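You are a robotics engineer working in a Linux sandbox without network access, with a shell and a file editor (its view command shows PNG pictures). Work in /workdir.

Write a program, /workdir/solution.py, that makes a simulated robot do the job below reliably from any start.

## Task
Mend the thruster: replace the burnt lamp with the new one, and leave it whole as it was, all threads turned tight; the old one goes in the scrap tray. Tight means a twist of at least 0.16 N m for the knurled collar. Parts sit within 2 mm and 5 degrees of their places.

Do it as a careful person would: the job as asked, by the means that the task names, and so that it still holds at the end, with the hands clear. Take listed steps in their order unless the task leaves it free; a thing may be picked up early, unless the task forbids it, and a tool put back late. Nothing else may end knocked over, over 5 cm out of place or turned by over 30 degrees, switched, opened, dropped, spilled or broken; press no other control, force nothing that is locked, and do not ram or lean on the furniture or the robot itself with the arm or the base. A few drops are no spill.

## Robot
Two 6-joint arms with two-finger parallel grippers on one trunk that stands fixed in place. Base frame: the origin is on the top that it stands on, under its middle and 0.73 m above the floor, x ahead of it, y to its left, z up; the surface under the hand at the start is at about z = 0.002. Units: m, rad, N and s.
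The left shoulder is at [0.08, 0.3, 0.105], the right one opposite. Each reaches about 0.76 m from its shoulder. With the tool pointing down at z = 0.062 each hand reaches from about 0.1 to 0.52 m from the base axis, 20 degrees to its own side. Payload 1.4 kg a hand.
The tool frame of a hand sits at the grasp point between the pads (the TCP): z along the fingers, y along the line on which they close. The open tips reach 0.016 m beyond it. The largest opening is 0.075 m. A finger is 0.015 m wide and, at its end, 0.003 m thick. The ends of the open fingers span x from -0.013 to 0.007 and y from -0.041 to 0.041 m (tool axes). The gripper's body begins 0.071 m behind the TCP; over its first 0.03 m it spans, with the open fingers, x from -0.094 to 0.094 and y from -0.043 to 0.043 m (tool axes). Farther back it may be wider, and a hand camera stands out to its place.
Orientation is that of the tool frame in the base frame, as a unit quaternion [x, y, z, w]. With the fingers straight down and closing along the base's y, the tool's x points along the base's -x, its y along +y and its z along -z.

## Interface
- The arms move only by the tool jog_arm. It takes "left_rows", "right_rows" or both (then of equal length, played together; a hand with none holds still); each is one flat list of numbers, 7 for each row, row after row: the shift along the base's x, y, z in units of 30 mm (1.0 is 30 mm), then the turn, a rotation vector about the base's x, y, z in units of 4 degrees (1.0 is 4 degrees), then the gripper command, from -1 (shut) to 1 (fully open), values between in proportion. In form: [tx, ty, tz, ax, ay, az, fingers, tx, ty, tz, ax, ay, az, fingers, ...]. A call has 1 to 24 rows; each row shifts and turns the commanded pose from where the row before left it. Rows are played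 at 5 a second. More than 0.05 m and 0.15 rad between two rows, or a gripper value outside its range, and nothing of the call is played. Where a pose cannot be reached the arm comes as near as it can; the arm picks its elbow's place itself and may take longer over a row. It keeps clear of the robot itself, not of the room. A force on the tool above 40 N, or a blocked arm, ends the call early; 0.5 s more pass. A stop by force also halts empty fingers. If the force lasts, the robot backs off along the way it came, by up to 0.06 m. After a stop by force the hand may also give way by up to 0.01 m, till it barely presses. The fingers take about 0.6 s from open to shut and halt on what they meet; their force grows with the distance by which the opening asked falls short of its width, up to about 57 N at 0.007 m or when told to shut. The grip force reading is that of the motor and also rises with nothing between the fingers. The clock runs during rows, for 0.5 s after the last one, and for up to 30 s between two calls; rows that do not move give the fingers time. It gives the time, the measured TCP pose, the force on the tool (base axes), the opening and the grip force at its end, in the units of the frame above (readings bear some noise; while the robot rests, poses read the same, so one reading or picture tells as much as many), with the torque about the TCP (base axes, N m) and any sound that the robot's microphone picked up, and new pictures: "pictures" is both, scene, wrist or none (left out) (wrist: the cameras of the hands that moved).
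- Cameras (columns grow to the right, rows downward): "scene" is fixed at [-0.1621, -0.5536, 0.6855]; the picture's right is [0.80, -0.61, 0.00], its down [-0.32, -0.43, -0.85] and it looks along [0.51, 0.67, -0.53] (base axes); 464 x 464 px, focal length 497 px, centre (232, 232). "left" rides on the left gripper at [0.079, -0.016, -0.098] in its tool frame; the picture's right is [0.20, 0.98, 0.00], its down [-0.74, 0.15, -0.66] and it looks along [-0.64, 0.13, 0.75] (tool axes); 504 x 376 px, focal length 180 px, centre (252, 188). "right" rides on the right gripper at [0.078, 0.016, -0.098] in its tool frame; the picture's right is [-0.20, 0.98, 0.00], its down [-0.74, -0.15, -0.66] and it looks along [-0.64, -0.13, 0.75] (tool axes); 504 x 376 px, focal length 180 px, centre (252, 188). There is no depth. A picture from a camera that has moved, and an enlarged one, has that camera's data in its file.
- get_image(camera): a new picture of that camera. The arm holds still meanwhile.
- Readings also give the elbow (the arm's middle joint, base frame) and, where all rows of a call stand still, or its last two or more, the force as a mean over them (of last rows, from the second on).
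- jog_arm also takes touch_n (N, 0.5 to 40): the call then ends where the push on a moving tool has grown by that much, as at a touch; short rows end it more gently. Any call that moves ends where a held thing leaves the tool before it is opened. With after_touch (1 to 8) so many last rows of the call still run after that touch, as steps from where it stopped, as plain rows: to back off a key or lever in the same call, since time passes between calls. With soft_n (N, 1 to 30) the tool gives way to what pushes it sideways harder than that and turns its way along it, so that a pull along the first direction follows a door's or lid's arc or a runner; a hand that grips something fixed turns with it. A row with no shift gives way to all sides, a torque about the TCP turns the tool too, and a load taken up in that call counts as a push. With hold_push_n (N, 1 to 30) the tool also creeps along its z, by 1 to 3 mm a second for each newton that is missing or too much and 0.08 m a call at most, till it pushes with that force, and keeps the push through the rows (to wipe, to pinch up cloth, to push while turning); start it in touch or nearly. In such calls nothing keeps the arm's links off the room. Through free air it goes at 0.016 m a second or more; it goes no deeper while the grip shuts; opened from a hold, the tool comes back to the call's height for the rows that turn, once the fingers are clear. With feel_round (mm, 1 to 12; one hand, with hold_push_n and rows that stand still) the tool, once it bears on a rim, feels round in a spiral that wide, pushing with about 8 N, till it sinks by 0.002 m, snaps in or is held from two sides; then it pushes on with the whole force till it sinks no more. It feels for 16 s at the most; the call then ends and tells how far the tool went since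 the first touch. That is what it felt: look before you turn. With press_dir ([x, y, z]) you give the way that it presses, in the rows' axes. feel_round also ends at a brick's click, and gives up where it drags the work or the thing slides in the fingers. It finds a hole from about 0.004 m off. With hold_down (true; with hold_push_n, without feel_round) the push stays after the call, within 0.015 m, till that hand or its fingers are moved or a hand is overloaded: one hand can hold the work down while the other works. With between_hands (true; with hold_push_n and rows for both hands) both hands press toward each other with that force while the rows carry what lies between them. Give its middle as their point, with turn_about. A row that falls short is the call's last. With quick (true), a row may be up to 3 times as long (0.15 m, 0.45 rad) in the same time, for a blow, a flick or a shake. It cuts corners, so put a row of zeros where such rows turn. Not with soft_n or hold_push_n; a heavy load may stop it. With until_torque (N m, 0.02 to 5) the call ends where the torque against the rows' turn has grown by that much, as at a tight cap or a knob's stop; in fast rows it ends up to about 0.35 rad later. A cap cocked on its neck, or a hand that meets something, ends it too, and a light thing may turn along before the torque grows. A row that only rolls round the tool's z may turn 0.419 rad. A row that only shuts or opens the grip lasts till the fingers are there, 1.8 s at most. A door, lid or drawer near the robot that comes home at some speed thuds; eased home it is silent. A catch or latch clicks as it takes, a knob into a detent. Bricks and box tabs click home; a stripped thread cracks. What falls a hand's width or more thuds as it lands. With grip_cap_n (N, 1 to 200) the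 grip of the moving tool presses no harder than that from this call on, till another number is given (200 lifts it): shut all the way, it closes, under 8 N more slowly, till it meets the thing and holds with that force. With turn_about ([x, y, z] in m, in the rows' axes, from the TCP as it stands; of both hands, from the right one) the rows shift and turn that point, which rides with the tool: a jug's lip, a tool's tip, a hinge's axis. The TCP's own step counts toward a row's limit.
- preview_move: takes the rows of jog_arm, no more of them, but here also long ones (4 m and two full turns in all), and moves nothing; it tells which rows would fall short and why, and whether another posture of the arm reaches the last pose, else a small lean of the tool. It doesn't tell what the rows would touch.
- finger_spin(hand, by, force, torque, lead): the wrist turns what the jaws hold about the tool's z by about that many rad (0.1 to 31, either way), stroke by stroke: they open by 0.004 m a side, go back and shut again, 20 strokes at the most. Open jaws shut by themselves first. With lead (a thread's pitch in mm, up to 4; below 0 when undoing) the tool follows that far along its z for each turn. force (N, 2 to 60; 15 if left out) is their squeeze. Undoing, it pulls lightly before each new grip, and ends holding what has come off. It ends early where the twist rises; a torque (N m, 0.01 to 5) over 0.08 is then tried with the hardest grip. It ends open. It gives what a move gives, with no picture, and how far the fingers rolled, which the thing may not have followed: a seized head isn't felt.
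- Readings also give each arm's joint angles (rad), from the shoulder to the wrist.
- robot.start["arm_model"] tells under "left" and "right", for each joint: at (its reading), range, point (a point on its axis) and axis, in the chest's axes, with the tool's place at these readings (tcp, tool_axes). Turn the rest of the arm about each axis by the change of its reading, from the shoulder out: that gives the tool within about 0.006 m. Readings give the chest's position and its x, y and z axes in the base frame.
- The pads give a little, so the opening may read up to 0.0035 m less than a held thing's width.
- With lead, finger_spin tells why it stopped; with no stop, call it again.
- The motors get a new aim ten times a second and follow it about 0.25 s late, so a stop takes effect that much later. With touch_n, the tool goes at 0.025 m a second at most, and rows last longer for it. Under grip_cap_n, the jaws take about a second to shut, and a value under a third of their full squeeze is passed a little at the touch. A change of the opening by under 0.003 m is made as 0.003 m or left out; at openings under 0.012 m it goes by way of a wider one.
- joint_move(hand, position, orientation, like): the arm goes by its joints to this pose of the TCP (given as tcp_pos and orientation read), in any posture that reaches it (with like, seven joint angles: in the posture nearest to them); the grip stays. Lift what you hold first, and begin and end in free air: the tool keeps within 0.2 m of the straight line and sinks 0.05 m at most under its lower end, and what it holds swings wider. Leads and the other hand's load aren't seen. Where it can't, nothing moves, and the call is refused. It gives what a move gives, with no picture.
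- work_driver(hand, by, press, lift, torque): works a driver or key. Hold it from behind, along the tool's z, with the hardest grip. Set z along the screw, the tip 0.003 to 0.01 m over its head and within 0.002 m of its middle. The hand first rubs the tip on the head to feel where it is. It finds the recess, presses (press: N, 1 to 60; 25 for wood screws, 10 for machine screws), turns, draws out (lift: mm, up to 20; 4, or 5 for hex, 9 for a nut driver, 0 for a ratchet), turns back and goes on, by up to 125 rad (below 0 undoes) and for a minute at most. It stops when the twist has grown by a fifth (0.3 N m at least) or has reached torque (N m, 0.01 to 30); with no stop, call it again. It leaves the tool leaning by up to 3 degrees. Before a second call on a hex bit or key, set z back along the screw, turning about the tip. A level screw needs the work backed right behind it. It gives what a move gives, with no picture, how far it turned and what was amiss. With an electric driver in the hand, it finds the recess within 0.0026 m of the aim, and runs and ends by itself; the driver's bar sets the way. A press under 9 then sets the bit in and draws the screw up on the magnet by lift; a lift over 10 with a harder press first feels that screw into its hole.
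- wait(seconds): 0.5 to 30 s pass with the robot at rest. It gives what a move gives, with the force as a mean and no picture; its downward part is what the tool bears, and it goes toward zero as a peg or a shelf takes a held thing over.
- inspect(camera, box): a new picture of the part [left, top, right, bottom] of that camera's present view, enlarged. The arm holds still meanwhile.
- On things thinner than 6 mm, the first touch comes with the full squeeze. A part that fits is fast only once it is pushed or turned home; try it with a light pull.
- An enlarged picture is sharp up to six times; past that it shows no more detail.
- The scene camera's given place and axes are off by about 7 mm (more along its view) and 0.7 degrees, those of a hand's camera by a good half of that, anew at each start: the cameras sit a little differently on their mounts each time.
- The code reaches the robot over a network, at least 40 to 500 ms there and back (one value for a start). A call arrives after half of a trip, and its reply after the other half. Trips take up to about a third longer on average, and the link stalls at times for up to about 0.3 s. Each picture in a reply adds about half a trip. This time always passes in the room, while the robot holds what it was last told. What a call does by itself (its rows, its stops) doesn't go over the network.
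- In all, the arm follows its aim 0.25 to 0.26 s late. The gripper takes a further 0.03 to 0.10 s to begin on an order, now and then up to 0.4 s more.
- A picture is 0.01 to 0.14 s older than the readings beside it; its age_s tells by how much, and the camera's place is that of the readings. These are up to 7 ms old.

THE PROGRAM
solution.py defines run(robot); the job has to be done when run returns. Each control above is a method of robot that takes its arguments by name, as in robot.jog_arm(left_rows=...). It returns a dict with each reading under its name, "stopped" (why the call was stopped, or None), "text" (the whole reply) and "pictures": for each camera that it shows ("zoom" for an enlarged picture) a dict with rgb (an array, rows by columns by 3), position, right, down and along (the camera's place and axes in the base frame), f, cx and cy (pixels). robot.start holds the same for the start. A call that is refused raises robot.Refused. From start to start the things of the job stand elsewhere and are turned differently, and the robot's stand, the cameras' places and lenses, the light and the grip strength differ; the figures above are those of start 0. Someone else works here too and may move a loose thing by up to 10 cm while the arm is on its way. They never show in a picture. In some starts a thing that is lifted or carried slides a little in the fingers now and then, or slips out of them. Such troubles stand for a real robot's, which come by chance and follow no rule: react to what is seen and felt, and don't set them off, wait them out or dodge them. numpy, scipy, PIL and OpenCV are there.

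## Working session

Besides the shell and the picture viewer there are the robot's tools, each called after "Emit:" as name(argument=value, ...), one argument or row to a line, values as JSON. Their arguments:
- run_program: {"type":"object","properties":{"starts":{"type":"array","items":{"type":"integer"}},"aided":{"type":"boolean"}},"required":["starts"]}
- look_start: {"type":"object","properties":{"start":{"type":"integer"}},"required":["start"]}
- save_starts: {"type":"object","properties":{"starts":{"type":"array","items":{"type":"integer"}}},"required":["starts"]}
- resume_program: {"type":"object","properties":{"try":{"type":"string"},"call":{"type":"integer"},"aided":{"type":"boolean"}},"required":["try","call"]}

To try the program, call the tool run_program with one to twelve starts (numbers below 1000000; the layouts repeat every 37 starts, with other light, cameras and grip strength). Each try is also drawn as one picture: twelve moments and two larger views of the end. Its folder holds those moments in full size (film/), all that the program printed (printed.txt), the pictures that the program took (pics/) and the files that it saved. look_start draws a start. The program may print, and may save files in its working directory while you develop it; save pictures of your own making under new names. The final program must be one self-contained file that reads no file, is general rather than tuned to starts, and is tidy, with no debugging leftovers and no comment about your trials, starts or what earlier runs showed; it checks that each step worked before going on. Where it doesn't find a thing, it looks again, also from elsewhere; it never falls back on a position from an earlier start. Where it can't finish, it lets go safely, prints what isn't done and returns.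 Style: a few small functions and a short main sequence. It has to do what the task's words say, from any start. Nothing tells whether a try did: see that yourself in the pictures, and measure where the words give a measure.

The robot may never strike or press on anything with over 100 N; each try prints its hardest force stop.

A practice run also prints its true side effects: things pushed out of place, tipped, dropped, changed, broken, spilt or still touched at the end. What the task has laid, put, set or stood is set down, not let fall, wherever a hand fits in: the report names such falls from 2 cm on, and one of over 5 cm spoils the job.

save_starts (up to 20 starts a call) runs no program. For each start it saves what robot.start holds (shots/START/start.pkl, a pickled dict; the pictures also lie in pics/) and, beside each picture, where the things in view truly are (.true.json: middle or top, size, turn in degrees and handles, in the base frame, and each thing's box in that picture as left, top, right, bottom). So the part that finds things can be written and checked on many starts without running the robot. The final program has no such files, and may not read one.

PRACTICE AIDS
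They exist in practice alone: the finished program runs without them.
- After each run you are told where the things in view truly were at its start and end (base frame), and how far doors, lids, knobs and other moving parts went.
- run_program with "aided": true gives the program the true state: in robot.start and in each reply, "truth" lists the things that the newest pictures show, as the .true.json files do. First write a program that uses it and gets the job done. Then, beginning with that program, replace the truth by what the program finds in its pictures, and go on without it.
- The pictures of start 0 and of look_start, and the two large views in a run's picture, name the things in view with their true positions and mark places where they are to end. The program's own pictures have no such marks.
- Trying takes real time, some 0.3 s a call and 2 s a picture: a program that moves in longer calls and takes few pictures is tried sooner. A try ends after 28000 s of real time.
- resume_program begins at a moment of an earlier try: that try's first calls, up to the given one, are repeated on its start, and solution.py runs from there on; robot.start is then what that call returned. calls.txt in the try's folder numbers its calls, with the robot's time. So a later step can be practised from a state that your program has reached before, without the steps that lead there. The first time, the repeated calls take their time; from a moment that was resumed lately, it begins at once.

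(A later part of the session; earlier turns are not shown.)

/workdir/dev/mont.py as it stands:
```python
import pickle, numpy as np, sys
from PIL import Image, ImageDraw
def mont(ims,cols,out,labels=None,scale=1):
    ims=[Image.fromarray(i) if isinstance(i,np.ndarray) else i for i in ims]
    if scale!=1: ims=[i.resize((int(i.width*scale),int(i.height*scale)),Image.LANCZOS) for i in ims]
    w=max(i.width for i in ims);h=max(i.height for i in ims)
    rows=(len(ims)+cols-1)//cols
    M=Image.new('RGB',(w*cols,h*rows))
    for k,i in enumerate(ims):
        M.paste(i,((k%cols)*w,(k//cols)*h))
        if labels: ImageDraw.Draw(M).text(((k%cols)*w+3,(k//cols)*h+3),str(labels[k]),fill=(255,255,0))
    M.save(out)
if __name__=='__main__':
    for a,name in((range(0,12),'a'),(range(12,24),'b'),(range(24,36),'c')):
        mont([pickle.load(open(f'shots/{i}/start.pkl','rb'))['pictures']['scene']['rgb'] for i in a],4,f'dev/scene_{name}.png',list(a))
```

View /workdir/dev/m.png

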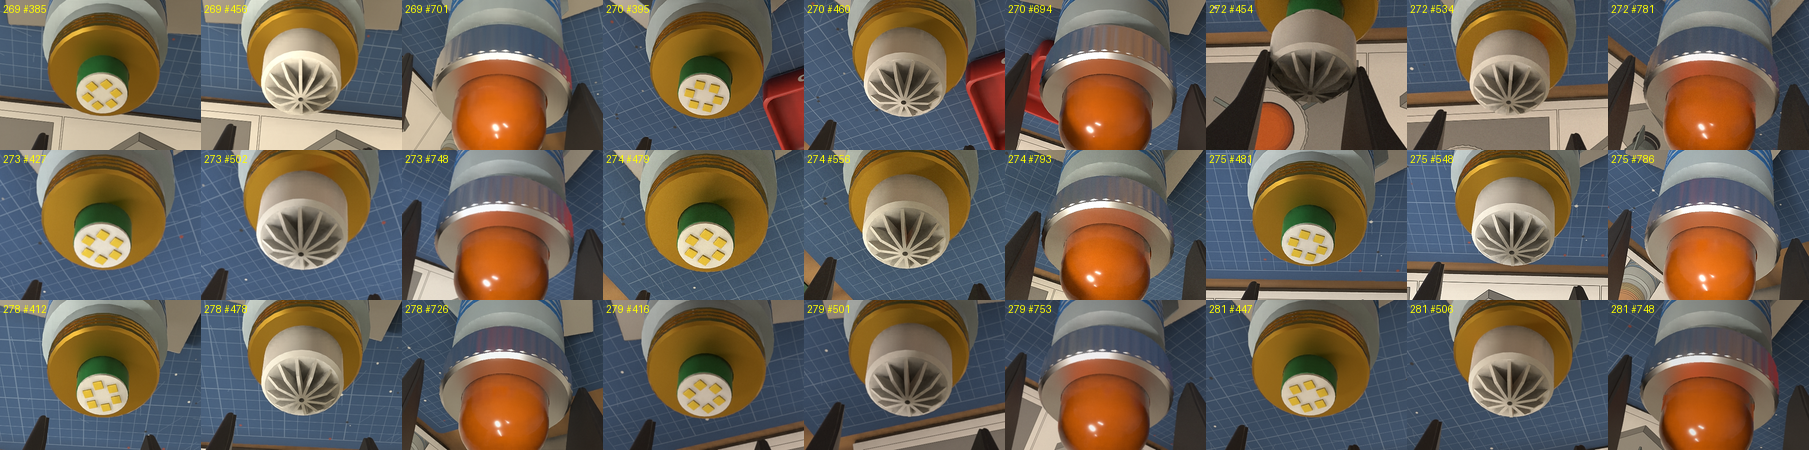

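```bash
cd /workdir && cat dev/fin.py; sed -n 268,560p solution.py
```

```text
"""the last close-up of the thruster in each of the final visits (lamp in, cage on, collar tight)"""
import sys,glob,json,numpy as np; sys.path.insert(0,'/workdir/dev')
from mont import *
ims=[];labs=[]
for d in sorted(glob.glob(f'/workdir/runs/{sys.argv[1]}*')):
    Z=sorted(glob.glob(d+'/pics/*_zoom.json'),key=lambda p:int(p.split('/')[-1].split('_')[0])); pts=[]
    for z in Z:
        j=json.load(open(z)); ray=np.array(j['along'])+(252-j['cx'])/j['f']*np.array(j['right'])+(188-j['cy'])/j['f']*np.array(j['down'])
        p=np.array(j['position']); pts.append((p+ray*(0.125-p[2])/ray[2])[:2] if p[2]>.19 else np.array([9,9]))
    pts=np.array(pts); near=np.linalg.norm(pts-pts[-1],axis=1)<.035
    ends=[i for i in range(len(Z)) if near[i] and (i==len(Z)-1 or not near[i+1])]
    for i in (ends[-4],ends[-3],ends[-1]):
        ims.append(Image.open(Z[i][:-4]+'png').convert('RGB')); labs.append(d.split('start')[-1]+' #'+Z[i].split('/')[-1][:3])
mont(ims,9,'/workdir/dev/m.png',labs,0.4)
        if alike.sum() < 2:
            return None
        rays.append(seen[alike].mean(0))
    depth, miss = np.linalg.lstsq(np.c_[-rays[0], rays[1]], tips[1] - tips[0], rcond=None)[:2]
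    return tips.mean(0) - depth @ rays / 2 if miss.sum() < 0.003 ** 2 else None


def hidden(profile, points, eye):
    """Which points, given like the eye in a part's axes, lie behind that part."""
    outer = profile[profile[:, 0].argmax():profile[:, 1].argmax() + 1]
    way = (eye - points) / np.linalg.norm(eye - points, axis=1, keepdims=True)
    path = points[:, None] + way[:, None] * np.geomspace(0.001, 0.164, 58)[:, None]
    solid = np.interp(path[..., 2], outer[:, 1], outer[:, 0], left=0, right=0)
    return (np.hypot(path[..., 0], path[..., 1]) < solid - 0.0002).any(1)


def outline(profile, eye):
    """Points on a round part's rims and flanks as the eye sees them, with their directions, in the part's axes."""
    bearing, distance = np.arctan2(eye[1], eye[0]), np.hypot(*eye[:2])
    ring = lambda r, z, a: np.c_[r * np.cos(a + bearing), r * np.sin(a + bearing), z + 0 * a]
    sides = np.diff(profile, axis=0)
    ways, points, tangents = sides / np.linalg.norm(sides, axis=1, keepdims=True), [], []
    for (r, z), side, last, way in zip(profile[1:], sides[1:], ways, ways[1:]):
        n = round(np.hypot(*side) * 1000)
        a = np.linspace(0, 2 * np.pi, int(r * 6000), endpoint=False)
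        facing = [dz * (distance * np.cos(a) - r) > dr * (eye[2] - z) for dr, dz in (last, way)]
        a = a[(facing[0] != facing[1]) | (last @ way < 0.98)]
        points.append(ring(r, z, a))
        tangents.append(ring(1, 0, a + np.pi / 2))
        grazing = (r + (eye[2] - z) * way[0] / way[1]) / distance if way[1] > 0 else 1
        for sign in (-1, 1) if n and abs(grazing) < 1 else ():
            t, a = (np.arange(n) + 0.5) / n, np.full(n, sign * np.arccos(grazing))
            points.append(ring(r + side[0] * t, z + side[1] * t, a))
            tangents.append(ring(*way, a))
    return np.vstack(points), np.vstack(tangents)


def trace(view, profile, pose, others):
    """An outline as far as the view shows it: its points in the part's axes, their pixels and normals."""
    eye = view.pose[:3, 3]
    points, tangents = outline(profile, apply(np.linalg.inv(pose), eye))
    uv = view.pixel(apply(pose, points))
    along = view.pixel(apply(pose, points + 1e-4 * tangents)) - uv
    seen = ((uv > 2) & (uv < view.size - 3)).all(1)
    for other, place in [(profile, pose), *others]:
        back = np.linalg.inv(place)
        seen &= ~hidden(other, apply(back @ pose, points), apply(back, eye))
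    normals = along[:, ::-1] * [1, -1] / np.linalg.norm(along, axis=1, keepdims=True)
    return points[seen], uv[seen], normals[seen]


def edges(view, sigma, uv, normals):
    """The change of colour across an outline, at a row of pixels for each point; the mat's ruling doesn't count."""
    soft = blur(np.sqrt(view.rgb + 10.0) * 20, sigma)
    amid_mat = cv2.erode(cv2.dilate(np.float32(view.mat()), np.ones((9, 9))), np.ones((19, 19)))
    across, down = (lookup(cv2.Sobel(soft, cv2.CV_32F, *way) / 8, uv) for way in ((1, 0), (0, 1)))
    nx, ny = normals.T[:, :, None, None]
    square, aslant = np.linalg.norm([across * nx + down * ny, down * nx - across * ny], axis=-1)
    return np.maximum(square - 0.7 * aslant, 0) * sigma * (1 - lookup(amid_mat, uv))


def coverage(profile, found):
    """The share of an outline's points that were found; it counts for less where few of them are in sight."""
    return found.sum(0) / max(len(found), 9000 * profile[:, 0].max())


def snap(view, profile, guess, others, loose):
    """Draws an outline onto the nearest edges; only a loose part may rise or tilt.
    Returns its pose and the share of the outline that was found."""
    posed = lambda s: moved(guess, [*0.01 * s[:3] * [1, 1, loose], *0.1 * loose * guess[:3, :2] @ s[3:]])
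    pose, step = guess, np.zeros(5)
    for window in (5, 3, 2, 1.5):
        points, uv, normals = trace(view, profile, pose, others)
        if len(points) < 40:
            return guess, 0
        offsets = np.arange(-window, window + 0.01, 0.125)
        strength = edges(view, 1.0, uv[:, None] + normals[:, None] * offsets[:, None], normals)
        best = (strength * np.exp(-0.5 * (offsets / window) ** 2 * (window > 2))).argmax(1)
        peak = strength.max(1) * (best > 0) * (best < len(offsets) - 1)
        goal, weight = uv + normals * offsets[best, None], np.clip(peak / 4 - 0.4, 0, 1)
        miss = lambda s: ((view.pixel(apply(posed(s), points)) - goal) * normals).sum(1)
        step = least_squares(lambda s: np.r_[weight * miss(s), 0.5 * s], step, loss="cauchy", f_scale=0.25 * window).x
        pose = posed(step)
    return pose, coverage(profile, np.minimum(3 * weight, 1) * (abs(miss(step)) < 0.8))


def rough_fits(view, profile, guess, reach, others):
    """The poses within reach of the guess at which an outline about meets the picture's edges, and how well."""
    points, _, normals = trace(view, profile, guess, others)
    if len(points) < 40:
        return []
    ticks = np.linspace(-reach, reach, 49)
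    shifts = np.dstack(np.meshgrid(ticks, ticks, 0))
    pace = max(1.5, reach / 24 * view.f / np.linalg.norm(guess[:3, 3] - view.pose[:3, 3]))
    strength = edges(view, pace, view.pixel(apply(guess, points)[:, None] + shifts.reshape(-1, 3)), normals)
    match = coverage(profile, strength / (strength + 6)).reshape(49, 49)
    return [(moved(guess, top[:3]), top[3]) for top in peaks(match, np.dstack([shifts, match]), 5, 0.7 * match.max())]


def fit_part(view, profile, guesses, reach, others, loose):
    """The pose near any of the guesses that suits the picture best, and the share of its outline that was found."""
    rough = sorted((fit for guess in guesses for fit in rough_fits(view, profile, guess, reach, others)), key=SHARE)
    return max((snap(view, profile, start, others, loose) for start, _ in [(guesses[0], 0)] + rough[-8:]), key=SHARE)


def believable(view, part, guess, pose, share):
    """Whether a fit is sure enough, and leaves the part on the level where it was guessed. A fit that topples it
    needs more, and a sight of its rims: seen edge-on, an outline is a mere box, which any corner suits."""
    sight = pose[:3, 3] - view.pose[:3, 3]
    edge_on = abs(sight @ pose[:3, 2]) < 0.15 * np.linalg.norm(sight)
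    sure = share >= 0.5 and not edge_on if tilt(pose) > tilt(guess) + 0.5 else share >= 0.4
    return sure and abs(level(part, pose) - level(part, guess)) < 0.012


def coloured_spots(view, part, z, cells):
    """The places, among these cells of PLAN, where patches of the part's colours and size suggest that it stands or
    lies at this height. Patches that are new come first, then islands, which have mat or tray all round them."""
    plane = PLAN + UP * (z + part.height / 2)
    ground = view.sample(view.mat() | (view.likeness(RED) > 0.2), plane)
    _, labels, boxes, _ = cv2.connectedComponentsWithStats(np.uint8(ground < 0.5))
    islands = (boxes[labels, 2:4].max(-1) * 0.002 < 2 * (part.radius + part.height)) & (z < NECK_Z / 2)
    flats = [view.sample(view.likeness(colour), PLAN + UP * (z + height)) for height, colour in part.colours.items()]
    patches = np.min([blur(flat, part.radius * 300) - blur(flat, part.radius * 900) for flat in flats], 0)
    merits = [blur(cells * view.changes(plane) * sum(flats), part.radius * 400),
              patches + blur(islands * (1 + 4 * sum(flats)), part.radius * 400)]
    return np.vstack([peaks(merit, PLAN + UP * z, 15, np.where(cells, 0.03, np.inf)) for merit in merits])


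def right_way_round(view, name, pose):
    """The new lamp's and the cage's outlines fit either way round; the lamp's foot is green, the cage's is smooth."""
    ends = np.array([0, PARTS[name].profile[:, 1].max()])
    near = np.linalg.norm(apply(pose, np.outer(ends, UP)) - view.pose[:3, 3], axis=1).argmin()
    ring = [(0.0075 * np.cos(a), 0.0075 * np.sin(a), ends[near]) for a in np.linspace(0, 2 * np.pi, 96)]
    if name == "cage":
        shades = view.sample(np.log(blur(view.rgb.sum(-1) + 1, 1)), apply(pose, [ring]))[0]
        foot = np.median(abs(shades - np.roll(shades, 3))) < 0.07
    else:
        red, green, _ = view.sample(blur(view.rgb, 3), apply(pose, [[UP * ends[near]]]))[0, 0]
        foot = green > 1.25 * red
    return pose if foot == (near == 0) else pose @ frame(ends[1] * UP, turn([np.pi, 0, 0]))


def tray_in(view):
    """The middle of the tray's floor, if the view shows the whole tray."""
    red = view.sample(view.likeness(RED), PLAN + UP * 0.013) > 0.3
    for blob in cv2.findContours(red.astype(np.uint8), cv2.RETR_EXTERNAL, cv2.CHAIN_APPROX_NONE)[0]:
        (column, row), sides, _ = cv2.minAreaRect(blob)
        if 0.072 < min(sides) * 0.002 < 0.125 and 0.092 < max(sides) * 0.002 < 0.145:
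            return PLAN[round(row), round(column)] + UP * TRAY_FLOOR_Z
    return None


# ---------------------------------------------------------------- the arm

class Arm:
    """The arm's kinematics."""

    def __init__(self, model, chest):
        self.used = np.any(model["axis"], axis=1)
        axes, points, self.home, self.range = (np.array(model[k])[self.used] for k in ("axis", "point", "at", "range"))
        self.axes, self.points = axes / np.linalg.norm(axes, axis=1, keepdims=True), points + chest
        self.tool = frame(np.add(model["tcp"], chest), Rot.from_matrix(np.transpose(model["tool_axes"])).as_matrix())

    def chain(self, q):
        pose, links = np.eye(4), []
        for axis, point, angle in zip(self.axes, self.points, q - self.home):
            links.append((pose[:3, :3] @ axis, apply(pose, point)))
            axes = turn(axis * angle)
            pose = pose @ frame(point - axes @ point, axes)
        return pose @ self.tool, links

    def pose(self, q):
        return self.chain(q)[0]

    def motors(self, q):
        return np.array([point for _, point in self.chain(q)[1]])

    def joints(self, pose, q):
        for _ in range(30):
            now, links = self.chain(q)
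            jacobian = np.array([np.r_[np.cross(axis, now[:3, 3] - point), axis] for axis, point in links]).T
            step = np.linalg.solve(jacobian, gap(now, pose))
            q = q + step * min(1, 0.4 / (np.abs(step).max() + 1e-12))
            q[2] = max(q[2], 0.5)  # the elbow keeps its bend
            if np.abs(step).max() < 1e-4:
                break
        return q


class Hand:
    """The left hand in the mat's frame. q are the joints as read, aim as commanded; bias makes either true."""

    def __init__(self, robot):
        self.robot, self.arm = robot, Arm(robot.start["arm_model"]["left"], robot.start["chest position"])
        self.shoulder, self.mount = self.arm.points[0, :2], frame(CAMERA_AT, CAMERA_AXES)
        self.lens, self.origin = robot.start["pictures"]["left"], None
        self.bias, self.jaws, self.idle, self.held_width, self.blocked = np.zeros(6), 1.0, 0.0, 0.0, False
        self.read(robot.start)
        self.aim, self.camera_to_tool = self.q, np.linalg.inv(camera_pose(self.lens)) @ self.pose

    def read(self, reply):
        pose = frame(reply["left_tcp_pos"], Rot.from_quat(reply["left_orientation"]).as_matrix())
        self.q = self.arm.joints(pose, np.array(reply["left_joint angles"])[self.arm.used])
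        self.width, self.force, self.torque = reply["left_width"], reply["left_force"][2], reply["left_ft_torque"][2]

    @property
    def pose(self):
        return self.arm.pose(self.q + self.bias)

    @property
    def goal(self):
        return self.arm.pose(self.aim + self.bias)

    def stance(self, place, spin=0.0, lean=LEAN):
        """The pose with the pads' ends at this place, leaning outward and then spun about the vertical."""
        out = place[:2] - self.shoulder
        axes = turn(UP * (np.arctan2(out[1], out[0]) + spin)) @ turn([0, np.pi - lean, 0])
        return frame(place - axes @ PAD, axes)

    def overhead(self, pose):
        """The way-point over a pose: high enough to clear the thruster, and not too near the shoulder."""
        pad = apply(pose, PAD)
        outward = (pad[:2] - self.shoulder) * max(0, 0.17 / apart(pad, self.shoulder) - 1)
        return moved(pose, [*outward, max(0, TRAVEL_Z - pad[2])])

    def route(self, pose):
        """The stops on the way to a pose: over the thruster if it is far, unwinding the hand if it is a wide turn."""
        shift, spin = np.linalg.norm(gap(self.pose, pose).reshape(2, 3) * [[1, 1, 0], [1, 1, 1]], axis=1)
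        stops = [self.overhead(self.pose), self.overhead(pose)] if shift > 0.02 or spin > 0.5 else []
        if spin > 1.6:
            stops.insert(1, self.stance((apply(stops[0], PAD) + apply(stops[1], PAD)) / 2))
        return stops + [pose]

    def too_far(self, pose):
        return np.linalg.norm(apply(pose, WRIST) - [*self.shoulder, self.arm.points[1, 2]]) > STRETCH

    def can_reach(self, pose):
        if self.too_far(pose):
            return False
        q = self.arm.joints(pose, self.arm.home) - self.bias
        return (q > self.arm.range[:, 0] + 0.03).all() and (q < self.arm.range[:, 1] - 0.03).all()

    def reach(self, pose, near):
        """The joint readings for this pose; the tool leans farther outward where the arm's limits demand it."""
        q = near + self.bias
        for _ in range(300):
            if not self.too_far(pose):
                q = self.arm.joints(pose, q)
                if q[3] - self.bias[3] < self.arm.range[3, 1] - 0.015:
                    return q - self.bias
            out = np.r_[apply(pose, WRIST)[:2] - self.shoulder, 0]
            pose = moved(pose, np.r_[0, 0, 0, 0.005 * np.cross(out, UP) / np.linalg.norm(out)])
        raise Trouble("a place is out of reach")

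    def rows(self, poses, fine=True):
        """A row for each pose, or several for a long step if they are to be fine, and the aim at their end."""
        rows, aim = [], self.aim
        for pose in poses:
            last, aim = self.arm.pose(aim), self.reach(pose, aim)
            step = gap(last, self.arm.pose(aim))
            n = fine * int(max(np.linalg.norm(step[:3]) / 0.04, np.linalg.norm(step[3:]) / 0.14)) + 1
            rows += [*step[:3] / n / 0.03, *np.degrees(step[3:]) / n / 4, self.jaws] * n
        return [float(x) for x in rows], aim

    def meets_body(self, pose):
        """Asks the robot whether the arm would come within a centimetre of its own body on the way down to a pose."""
        pose = moved(pose, [*0.01 * (self.shoulder - pose[:2, 3]) / apart(self.shoulder, pose[:2, 3]), -0.003])
        rows, _ = self.rows(self.route(moved(pose, UP * 0.04)) + [pose], fine=False)
        return "robot's body" in self.robot.preview_move(left_rows=rows)["text"]

    def follow(self, poses, rest=0, **options):
        """Goes through the poses and rests for some rows. Returns whether the arm got through."""
        rows, self.aim = self.rows(poses)
        rows += [0.0, 0.0, 0.0, 0.0, 0.0, 0.0, float(self.jaws)] * rest
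        for first in range(0, len(rows), 7 * 24):
            reply = self.robot.jog_arm(left_rows=rows[first:first + 7 * 24], pictures="none", **options)
            self.read(reply)
            slipped = self.width < self.held_width - 0.005
            if slipped or reply["stopped"] or "out of reach" in reply["text"]:
                self.aim, self.blocked = self.q, "left the tool" not in reply["text"]
                if slipped:
                    self.grip(self.held_width + 0.013)
                    raise Missed("it slipped out of the fingers")
                return False
        return True

    def move(self, pose, pace=0.025):
        start, self.aim = self.pose, self.q
        step = gap(start, pose)
        n = int(max(np.linalg.norm(step[:3]) / pace, np.linalg.norm(step[3:]) / 0.11)) + 1
        through = self.follow([moved(start, step * (i + 1) / n) for i in range(n)], rest=1)
        self.idle += 0.2 * through * (self.force - self.idle)
        return through
```

```bash
cd /workdir && sed -n 560,860p solution.py
```

```text
        return through

    def travel(self, pose):
        for stop in self.route(pose):
            for tries in range(3):
                if np.abs(gap(self.pose, stop)).max() < 0.002 or self.move(stop):
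                    break
                if self.blocked or tries == 2:
                    raise Trouble("the arm was stopped on its way")

    def swing(self, centre, angle, rise=0.0, **options):
        """Turns the hand about the vertical through centre; it rises during the first rows."""
        start, n = moved(self.goal, -centre), int(abs(angle) / 0.12) + 1
        return self.follow([frame(centre + UP * rise * min(1, i / 3), turn(UP * angle * i / n)) @ start
                            for i in range(1, n + 1)], **options)

    def settle(self, pose, within=0.0007, watch=False):
        """Makes up for what the soft joints fall short, unless something is in the way.
        The joints' play doesn't show in their readings, so for a close fit the camera has to watch."""
        for _ in range(10):
            if watch:
                self.look()
            miss = gap(self.pose, pose)
            there = np.hypot(*miss[:2]) < within and abs(miss[2]) < 0.001 and np.linalg.norm(miss[3:]) < 0.015
            if there or self.force > self.idle + 8:
                return
            self.follow([moved(self.goal, 0.8 * miss)])

    def steer(self, pose, step, patience=2):
        """Goes straight up or down to the pose, step by step, till something bears against it so many times.
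        Returns the height that is left."""
        way = np.sign(gap(self.pose, pose)[2])
        load = way * (self.idle - self.force)
        for _ in range(60):
            miss = gap(self.pose, pose)
            if way * miss[2] < 0 or patience == 0:
                break
            ahead = 0 if load > 3 else way * min(step, max(0.002, way * miss[2] / 2))
            if not self.follow([moved(self.goal, np.r_[0.5 * miss[:2], ahead, 0.3 * miss[3:]])]):
                break
            load = way * (self.idle - self.force)
            patience -= load > 3 and way * (miss[2] - gap(self.pose, pose)[2]) < 0.0007
        return way * gap(self.pose, pose)[2]

    def grip(self, width, force=20):
        self.jaws, self.held_width = 2 * min(width, OPEN) / OPEN - 1, 0.0
        self.follow([], rest=4, grip_cap_n=force)

    def view(self, picture):
        self.q = self.arm.joints(camera_pose(picture) @ self.camera_to_tool, self.q)
        return View(picture, self.pose @ self.mount)

    def look(self):
        """A whole picture; where it shows enough of the mat, it corrects the hand's pose."""
        view = self.view(self.robot.get_image(camera="left")["pictures"]["left"])
        off = fit_to_ruling(view, np.zeros(2) if self.origin is None else self.origin)
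        view.sure = off is not None
        if not view.sure:
            view.pose = self.pose @ self.mount
            return view
        if self.origin is None:
            self.origin, off = off, 0
        view.pose[:2, 3] -= off
        self.bias = self.arm.joints(view.pose @ np.linalg.inv(self.mount), self.q + self.bias) - self.q
        return view

    def zoom(self, points):
        """An enlarged picture that takes in these points."""
        whole = View(self.lens, self.pose @ self.mount)
        uv = whole.pixel(points)
        half = whole.size / 2 * np.clip((np.ptp(uv, axis=0) / whole.size).max(), 1 / 6, 1)
        middle = np.clip((uv.min(0) + uv.max(0)) / 2, half, whole.size - half)
        box = [round(x) for x in np.r_[middle - half, middle + half]]
        return self.view(self.robot.inspect(camera="left", box=box)["pictures"]["zoom"])

    def find_eye(self, sightings):
        """Adds a sighting of the fingertips to the earlier ones. Returns the camera's place, if they tell it."""
        view = self.zoom(apply(self.pose, [PAD + [0, y, 0] for y in (-0.06, 0.06)]))
        view.pose = frame(CAMERA_AT, CAMERA_AXES)
        tips = (TIP_CORNER + [0, self.width / 2, 0]) * [[1, -1, 1], [1, 1, 1]]
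        sightings.append([fingertip(view, tip) for tip in tips])
        return eye_from(sightings, tips)


# ---------------------------------------------------------------- the bench

class Bench:
    """Where the things are: at has the parts' poses, stack names those on the thruster, hold is the held one's pose
    in the tool's axes, and bare marks the cells of PLAN that were seen as bare mat."""

    def __init__(self, hand):
        self.hand, self.at, self.tray = hand, {}, None
        self.stack, self.held, self.hold = ["neck", "burnt lamp", "cage", "dome", "collar"], None, None
        self.bare, self.first_views = np.zeros(PLAN.shape[:2], bool), {}

    def place(self, name):
        return self.at[name][:3, 3]

    def seat(self, name):
        return self.place("neck") + UP * PARTS[name].seat

    def lying(self):
        return [name for name in self.at if self.place(name)[2] < NECK_Z / 2]

    def by_plate(self, name, place):
        """Whether a part at this place may be on the thruster's base plate, or lean on it."""
        return bool("neck" in self.at and place[2] < NECK_Z / 2
                    and apart(place, self.place("neck")) < 0.07 + PARTS[name].radius)

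    def outward(self, name):
        """The direction away from the thruster for a part by its plate, and zero for any other."""
        away = (self.place(name) - self.place("neck")) * [1, 1, 0]
        return away / np.linalg.norm(away) if self.by_plate(name, self.place(name)) else 0 * away

    def move_thruster(self, place):
        for name in self.stack:
            self.at[name] = frame([*place[:2], self.place(name)[2] if name in self.at else NECK_Z + PARTS[name].seat])

    def measure(self, name, reach=0.005, guess=None, loose=False, rivals=()):
        """Looks for a part near its last place or a guess, and notes where it is. Returns whether it was there.
        Where the guess fits poorly, the rivals are tried, and for a loose part the poses next to it."""
        hand, part = self.hand, PARTS[name]
        if self.held:
            self.at[self.held] = hand.pose @ self.hold
        guess = self.at[name] if guess is None else guess
        rim = (part.radius + reach) * np.array([(np.cos(a), np.sin(a), 0) for a in np.arange(0, 6.2, 0.5)])
        view = hand.zoom(apply(guess, np.r_[rim - UP * 0.004, rim + UP * (part.height + 0.002)]))
        others = [(PARTS[other].profile, pose) for other, pose in self.at.items()
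                  if other != name and apart(pose[:3, 3], guess[:3, 3]) < 0.08]
        if self.by_plate(name, guess[:3, 3]):
            others.append((BODY, self.at["neck"]))
        pose, share = fit_part(view, part.profile, [guess], reach, others, loose)
        rivals = [*rivals, *jostled(guess, hand.pose[:3, 1])] if loose else rivals
        if rivals and share < 0.52:
            pose, share = max((pose, share), fit_part(view, part.profile, rivals, reach, others, True), key=SHARE)
        if not believable(view, part, guess, pose, share):
            return False
        self.at[name] = pose
        if name == self.held:
            self.hold = np.linalg.inv(hand.pose) @ pose
        elif (name == "new lamp" and rivals) or (name == "cage" and tilt(pose) > 0.15):
            self.at[name] = right_way_round(view, name, pose)
        return True

    def corners(self):
        """The near right and the far left corner of the mat, with a margin. The leaflet and the wall stand there."""
        rows, columns = self.bare.sum(1), self.bare.sum(0)
        mat = PLAN[rows > rows.max() / 5][:, columns > columns.max() / 5, :2]
        return mat[0, 0] - 0.05, mat[-1, -1] + 0.05

    def vacant(self, name):
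        """The cells of PLAN, short of the leaflet and the wall, that no other part takes."""
        others = [apart(PLAN, self.place(other)) > 0.024 for other in self.lying() if other != name]
        return np.all([(PLAN[..., :2] < self.corners()[1]).all(-1), *others], axis=0)

    def room(self, pose):
        """How far the hand, and its camera's line of sight, stay from all but the things between the fingers."""
        hull, (near, far) = apply(pose, HULL), self.corners()
        lying = [(self.place(name), 0.03, 0.05) for name in self.lying()] + [(self.tray, 0.06, 0.03)]
        neck = self.place("neck")
        columns = [(neck, 0.03, 0.165), (neck, 0.06, 0.04), (self.hand.shoulder, 0.045, 0.2)]
        columns += [column for column in lying if apart(column[0], apply(pose, PAD)) > 0.025]
        gaps = [apart(hull[hull[:, 2] < top], middle).min(initial=1) - radius for middle, radius, top in columns]
        return min(*gaps, *far - hull[:, :2].max(0), hull[hull[:, 2] < 0.1, 1].min(initial=1) - near[1])

    def ease(self, pose):
        """The room for the whole arm, up to 25 mm, on its way down to a pose on the bench; -1 where it can't go."""
        hand = self.hand
        if apply(pose, HULL)[:, 2].min() < 0.009 or not all(map(hand.can_reach, (pose, moved(pose, UP * 0.035)))):
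            return -1
        low, high = (hand.arm.motors(hand.reach(stop, hand.arm.home)) for stop in (pose, hand.overhead(pose)))
        elbow = self.corners()[1][1] - ELBOW - max(low[2, 1], high[2, 1])
        wrist = max(apart(low[4], self.place("neck")) - 0.1, 3 * (low[4, 2] - 0.175))
        return min(self.room(pose), elbow, wrist, 0.025)

    def best_spin(self, place):
        """The hand's spin for work at this place."""
        spins = np.radians(range(-105, 106, 15)) if place[2] < NECK_Z / 2 else [0]
        return max(spins, key=lambda spin: self.ease(self.hand.stance(place + UP * 0.005, spin)) - 0.003 * abs(spin))

    def lose(self, name):
        """Forgets where a part is, so that it will be searched for; the collar can't stray from its thread."""
        if name != "collar" or name not in self.stack:
            self.at.pop(name, None)
            self.stack = [other for other in self.stack if other != name]

    def see_held(self):
        """Measures the held part. Returns whether it sits in the fingers about as it was meant to."""
        meant = np.linalg.inv(self.hand.stance(UP * PARTS[self.held].grip))
        return (self.measure(self.held, 0.005, loose=True) and -0.0025 < self.hold[2, 3] - meant[2, 3] < 0.005
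                and np.linalg.norm(self.hold[:3, 2] - meant[:3, 2]) < 0.14)

    def carrying(self, place, spin=0.0, lean=None):
        """The hand's pose that has the held part's foot at this place.
        Unless the hand's lean is given, it rights the part as far as it safely can."""
        axes = self.hand.stance(place, spin, LEAN if lean is None else lean)[:3, :3]
        if lean is None:
            axes = turn(np.clip(np.cross(axes @ self.hold[:3, 2], UP), -0.25, 0.25)) @ axes
        return frame(place - axes @ self.hold[:3, 3], axes)

    def lookouts(self):
        """Views of the bench from one place after another."""
        for number, (radius, bearing, spin) in enumerate(LOOKOUTS):
            if radius:
                post = self.hand.shoulder + radius * turn(UP * np.radians(bearing))[:2, 0]
            elif "neck" in self.at:
                post = self.place("neck")[:2]
            self.hand.travel(self.hand.stance(np.r_[post, 0.185], *np.radians([spin, 12])))
            view = self.hand.look()
            if view.sure:
                self.bare |= view.sample(view.mat(), PLAN + UP * MAT_Z) > 0.5
                view.first = self.first_views.setdefault(number, view)
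                yield view

    def spot_thruster(self, view, name):
        """Tries the places at which the view shows the colour of this part of the thruster."""
        spots = coloured_spots(view, PARTS[name], NECK_Z + PARTS[name].seat, self.vacant(name))
        found = any(self.measure(name, 0.014, frame(spot)) for spot in spots)
        if found:
            self.move_thruster(self.at.pop(name)[:3, 3])
        return found

    def spot(self, view, name):
        """Tries the places at which the view shows a loose part's colours, and then the thruster's top."""
        part, cells = PARTS[name], self.vacant(name)
        if "neck" not in self.at:
            return any(self.measure(name, 0.014, frame(spot)) for spot in coloured_spots(view, part, MAT_Z, cells))
        neck, eye = self.place("neck"), view.pose[:3, 3]
        sights = np.array([PLAN + (eye - PLAN) * height / eye[2] for height in np.arange(0.02, 0.14, 0.01)])
        for spot in coloured_spots(view, part, MAT_Z, cells & (apart(sights, neck).min(0) > 0.025)):
            propped = self.by_plate(name, spot)
            if propped:
                spot[2] = (MAT_Z + PLATE_Z) / 2
            elif self.tray is not None and apart(spot, self.tray) < 0.04:
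                spot[2] = TRAY_FLOOR_Z
            if self.measure(name, 0.014, frame(spot), propped, toppled(part, spot, propped)):
                return True
        aloft = [neck] if name == "collar" else coloured_spots(view, part, NECK_Z, apart(PLAN, neck) < 0.02)
        return any(self.measure(name, 0.014, frame(spot), True, toppled(part, spot)) for spot in aloft)

    def search(self, name):
        if not any(self.spot(view, name) for view in self.lookouts()):
            raise Trouble(f"the {name} is nowhere to be seen")

    def search_thruster(self):
        marks = ["head"] if "collar" in self.stack else [name for name in ("dome", "neck") if name in self.stack]
        if not any(self.spot_thruster(view, name) for view in self.lookouts() for name in marks):
            raise Trouble("the thruster is nowhere to be seen")

    def search_tray(self):
        self.tray = next((tray for tray in map(tray_in, self.lookouts()) if tray is not None), None)
        if self.tray is None:
            raise Trouble("the scrap tray is nowhere to be seen")

    def free_spots(self):
        """Places on the bare mat with room for a part and the hand, the best and nearest to the thruster first."""
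        bare = cv2.morphologyEx(self.bare.astype(np.uint8), cv2.MORPH_CLOSE, np.ones((4, 4)))
        for name in set(self.at) - {self.held}:
            bare[apart(PLAN, self.place(name)) < 0.035] = 0
        bare[apart(PLAN, self.tray) < 0.06] = 0
        clear = cv2.distanceTransform(bare, cv2.DIST_L2, 5)[::5, ::5] * 0.002
        spots = PLAN[::5, ::5] + UP * MAT_Z
        usable = (clear > 0.04) & (abs(apart(spots, self.hand.shoulder) - 0.33) < 0.11)
        if not usable.any():
            raise Trouble("the mat has no room for a part")
        merits = [min(free, 0.055) + min(self.room(self.hand.stance(spot + UP * 0.005)), 0.04) / 2
                  - 0.05 * apart(spot, self.place("neck")) for spot, free in zip(spots[usable], clear[usable])]
        return spots[usable][np.argsort(merits)[::-1]]


# ---------------------------------------------------------------- the job

def survey(bench):
    """Finds the camera's place on the hand, the thruster, the new lamp, the tray and the bare mat."""
    hand, sightings, eye = bench.hand, [], None
    hand.move(hand.stance(np.r_[hand.pose[:2, 3], 0.195], lean=np.radians(20)))
    for count, view in enumerate(bench.lookouts(), 1):
        if "neck" not in bench.at:
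            bench.spot_thruster(view, "head")
        if "new lamp" not in bench.at:
            bench.spot(view, "new lamp")
        if bench.tray is None:
            bench.tray = tray_in(view)
        eye = hand.find_eye(sightings)
        if count > 5 and eye is not None and bench.tray is not None and {"neck", "new lamp"} <= set(bench.at):
            hand.mount = frame(eye, CAMERA_AXES)
            hand.look()
            return
    raise Trouble("not all of them are to be seen")


def look_again(bench, name):
    """Searches for a part that is not where it was. If the thruster still stands there, but without it, it may have
    come away inside the part that covered it, so that one is moved."""
    if name not in bench.stack:
        return bench.search(name)
    before = bench.place("neck")
    bench.search_thruster()
    if name in COVERS and apart(before, bench.place("neck")) < 0.008:
        bench.lose(name)
        carry(bench, COVERS[name], park)
```

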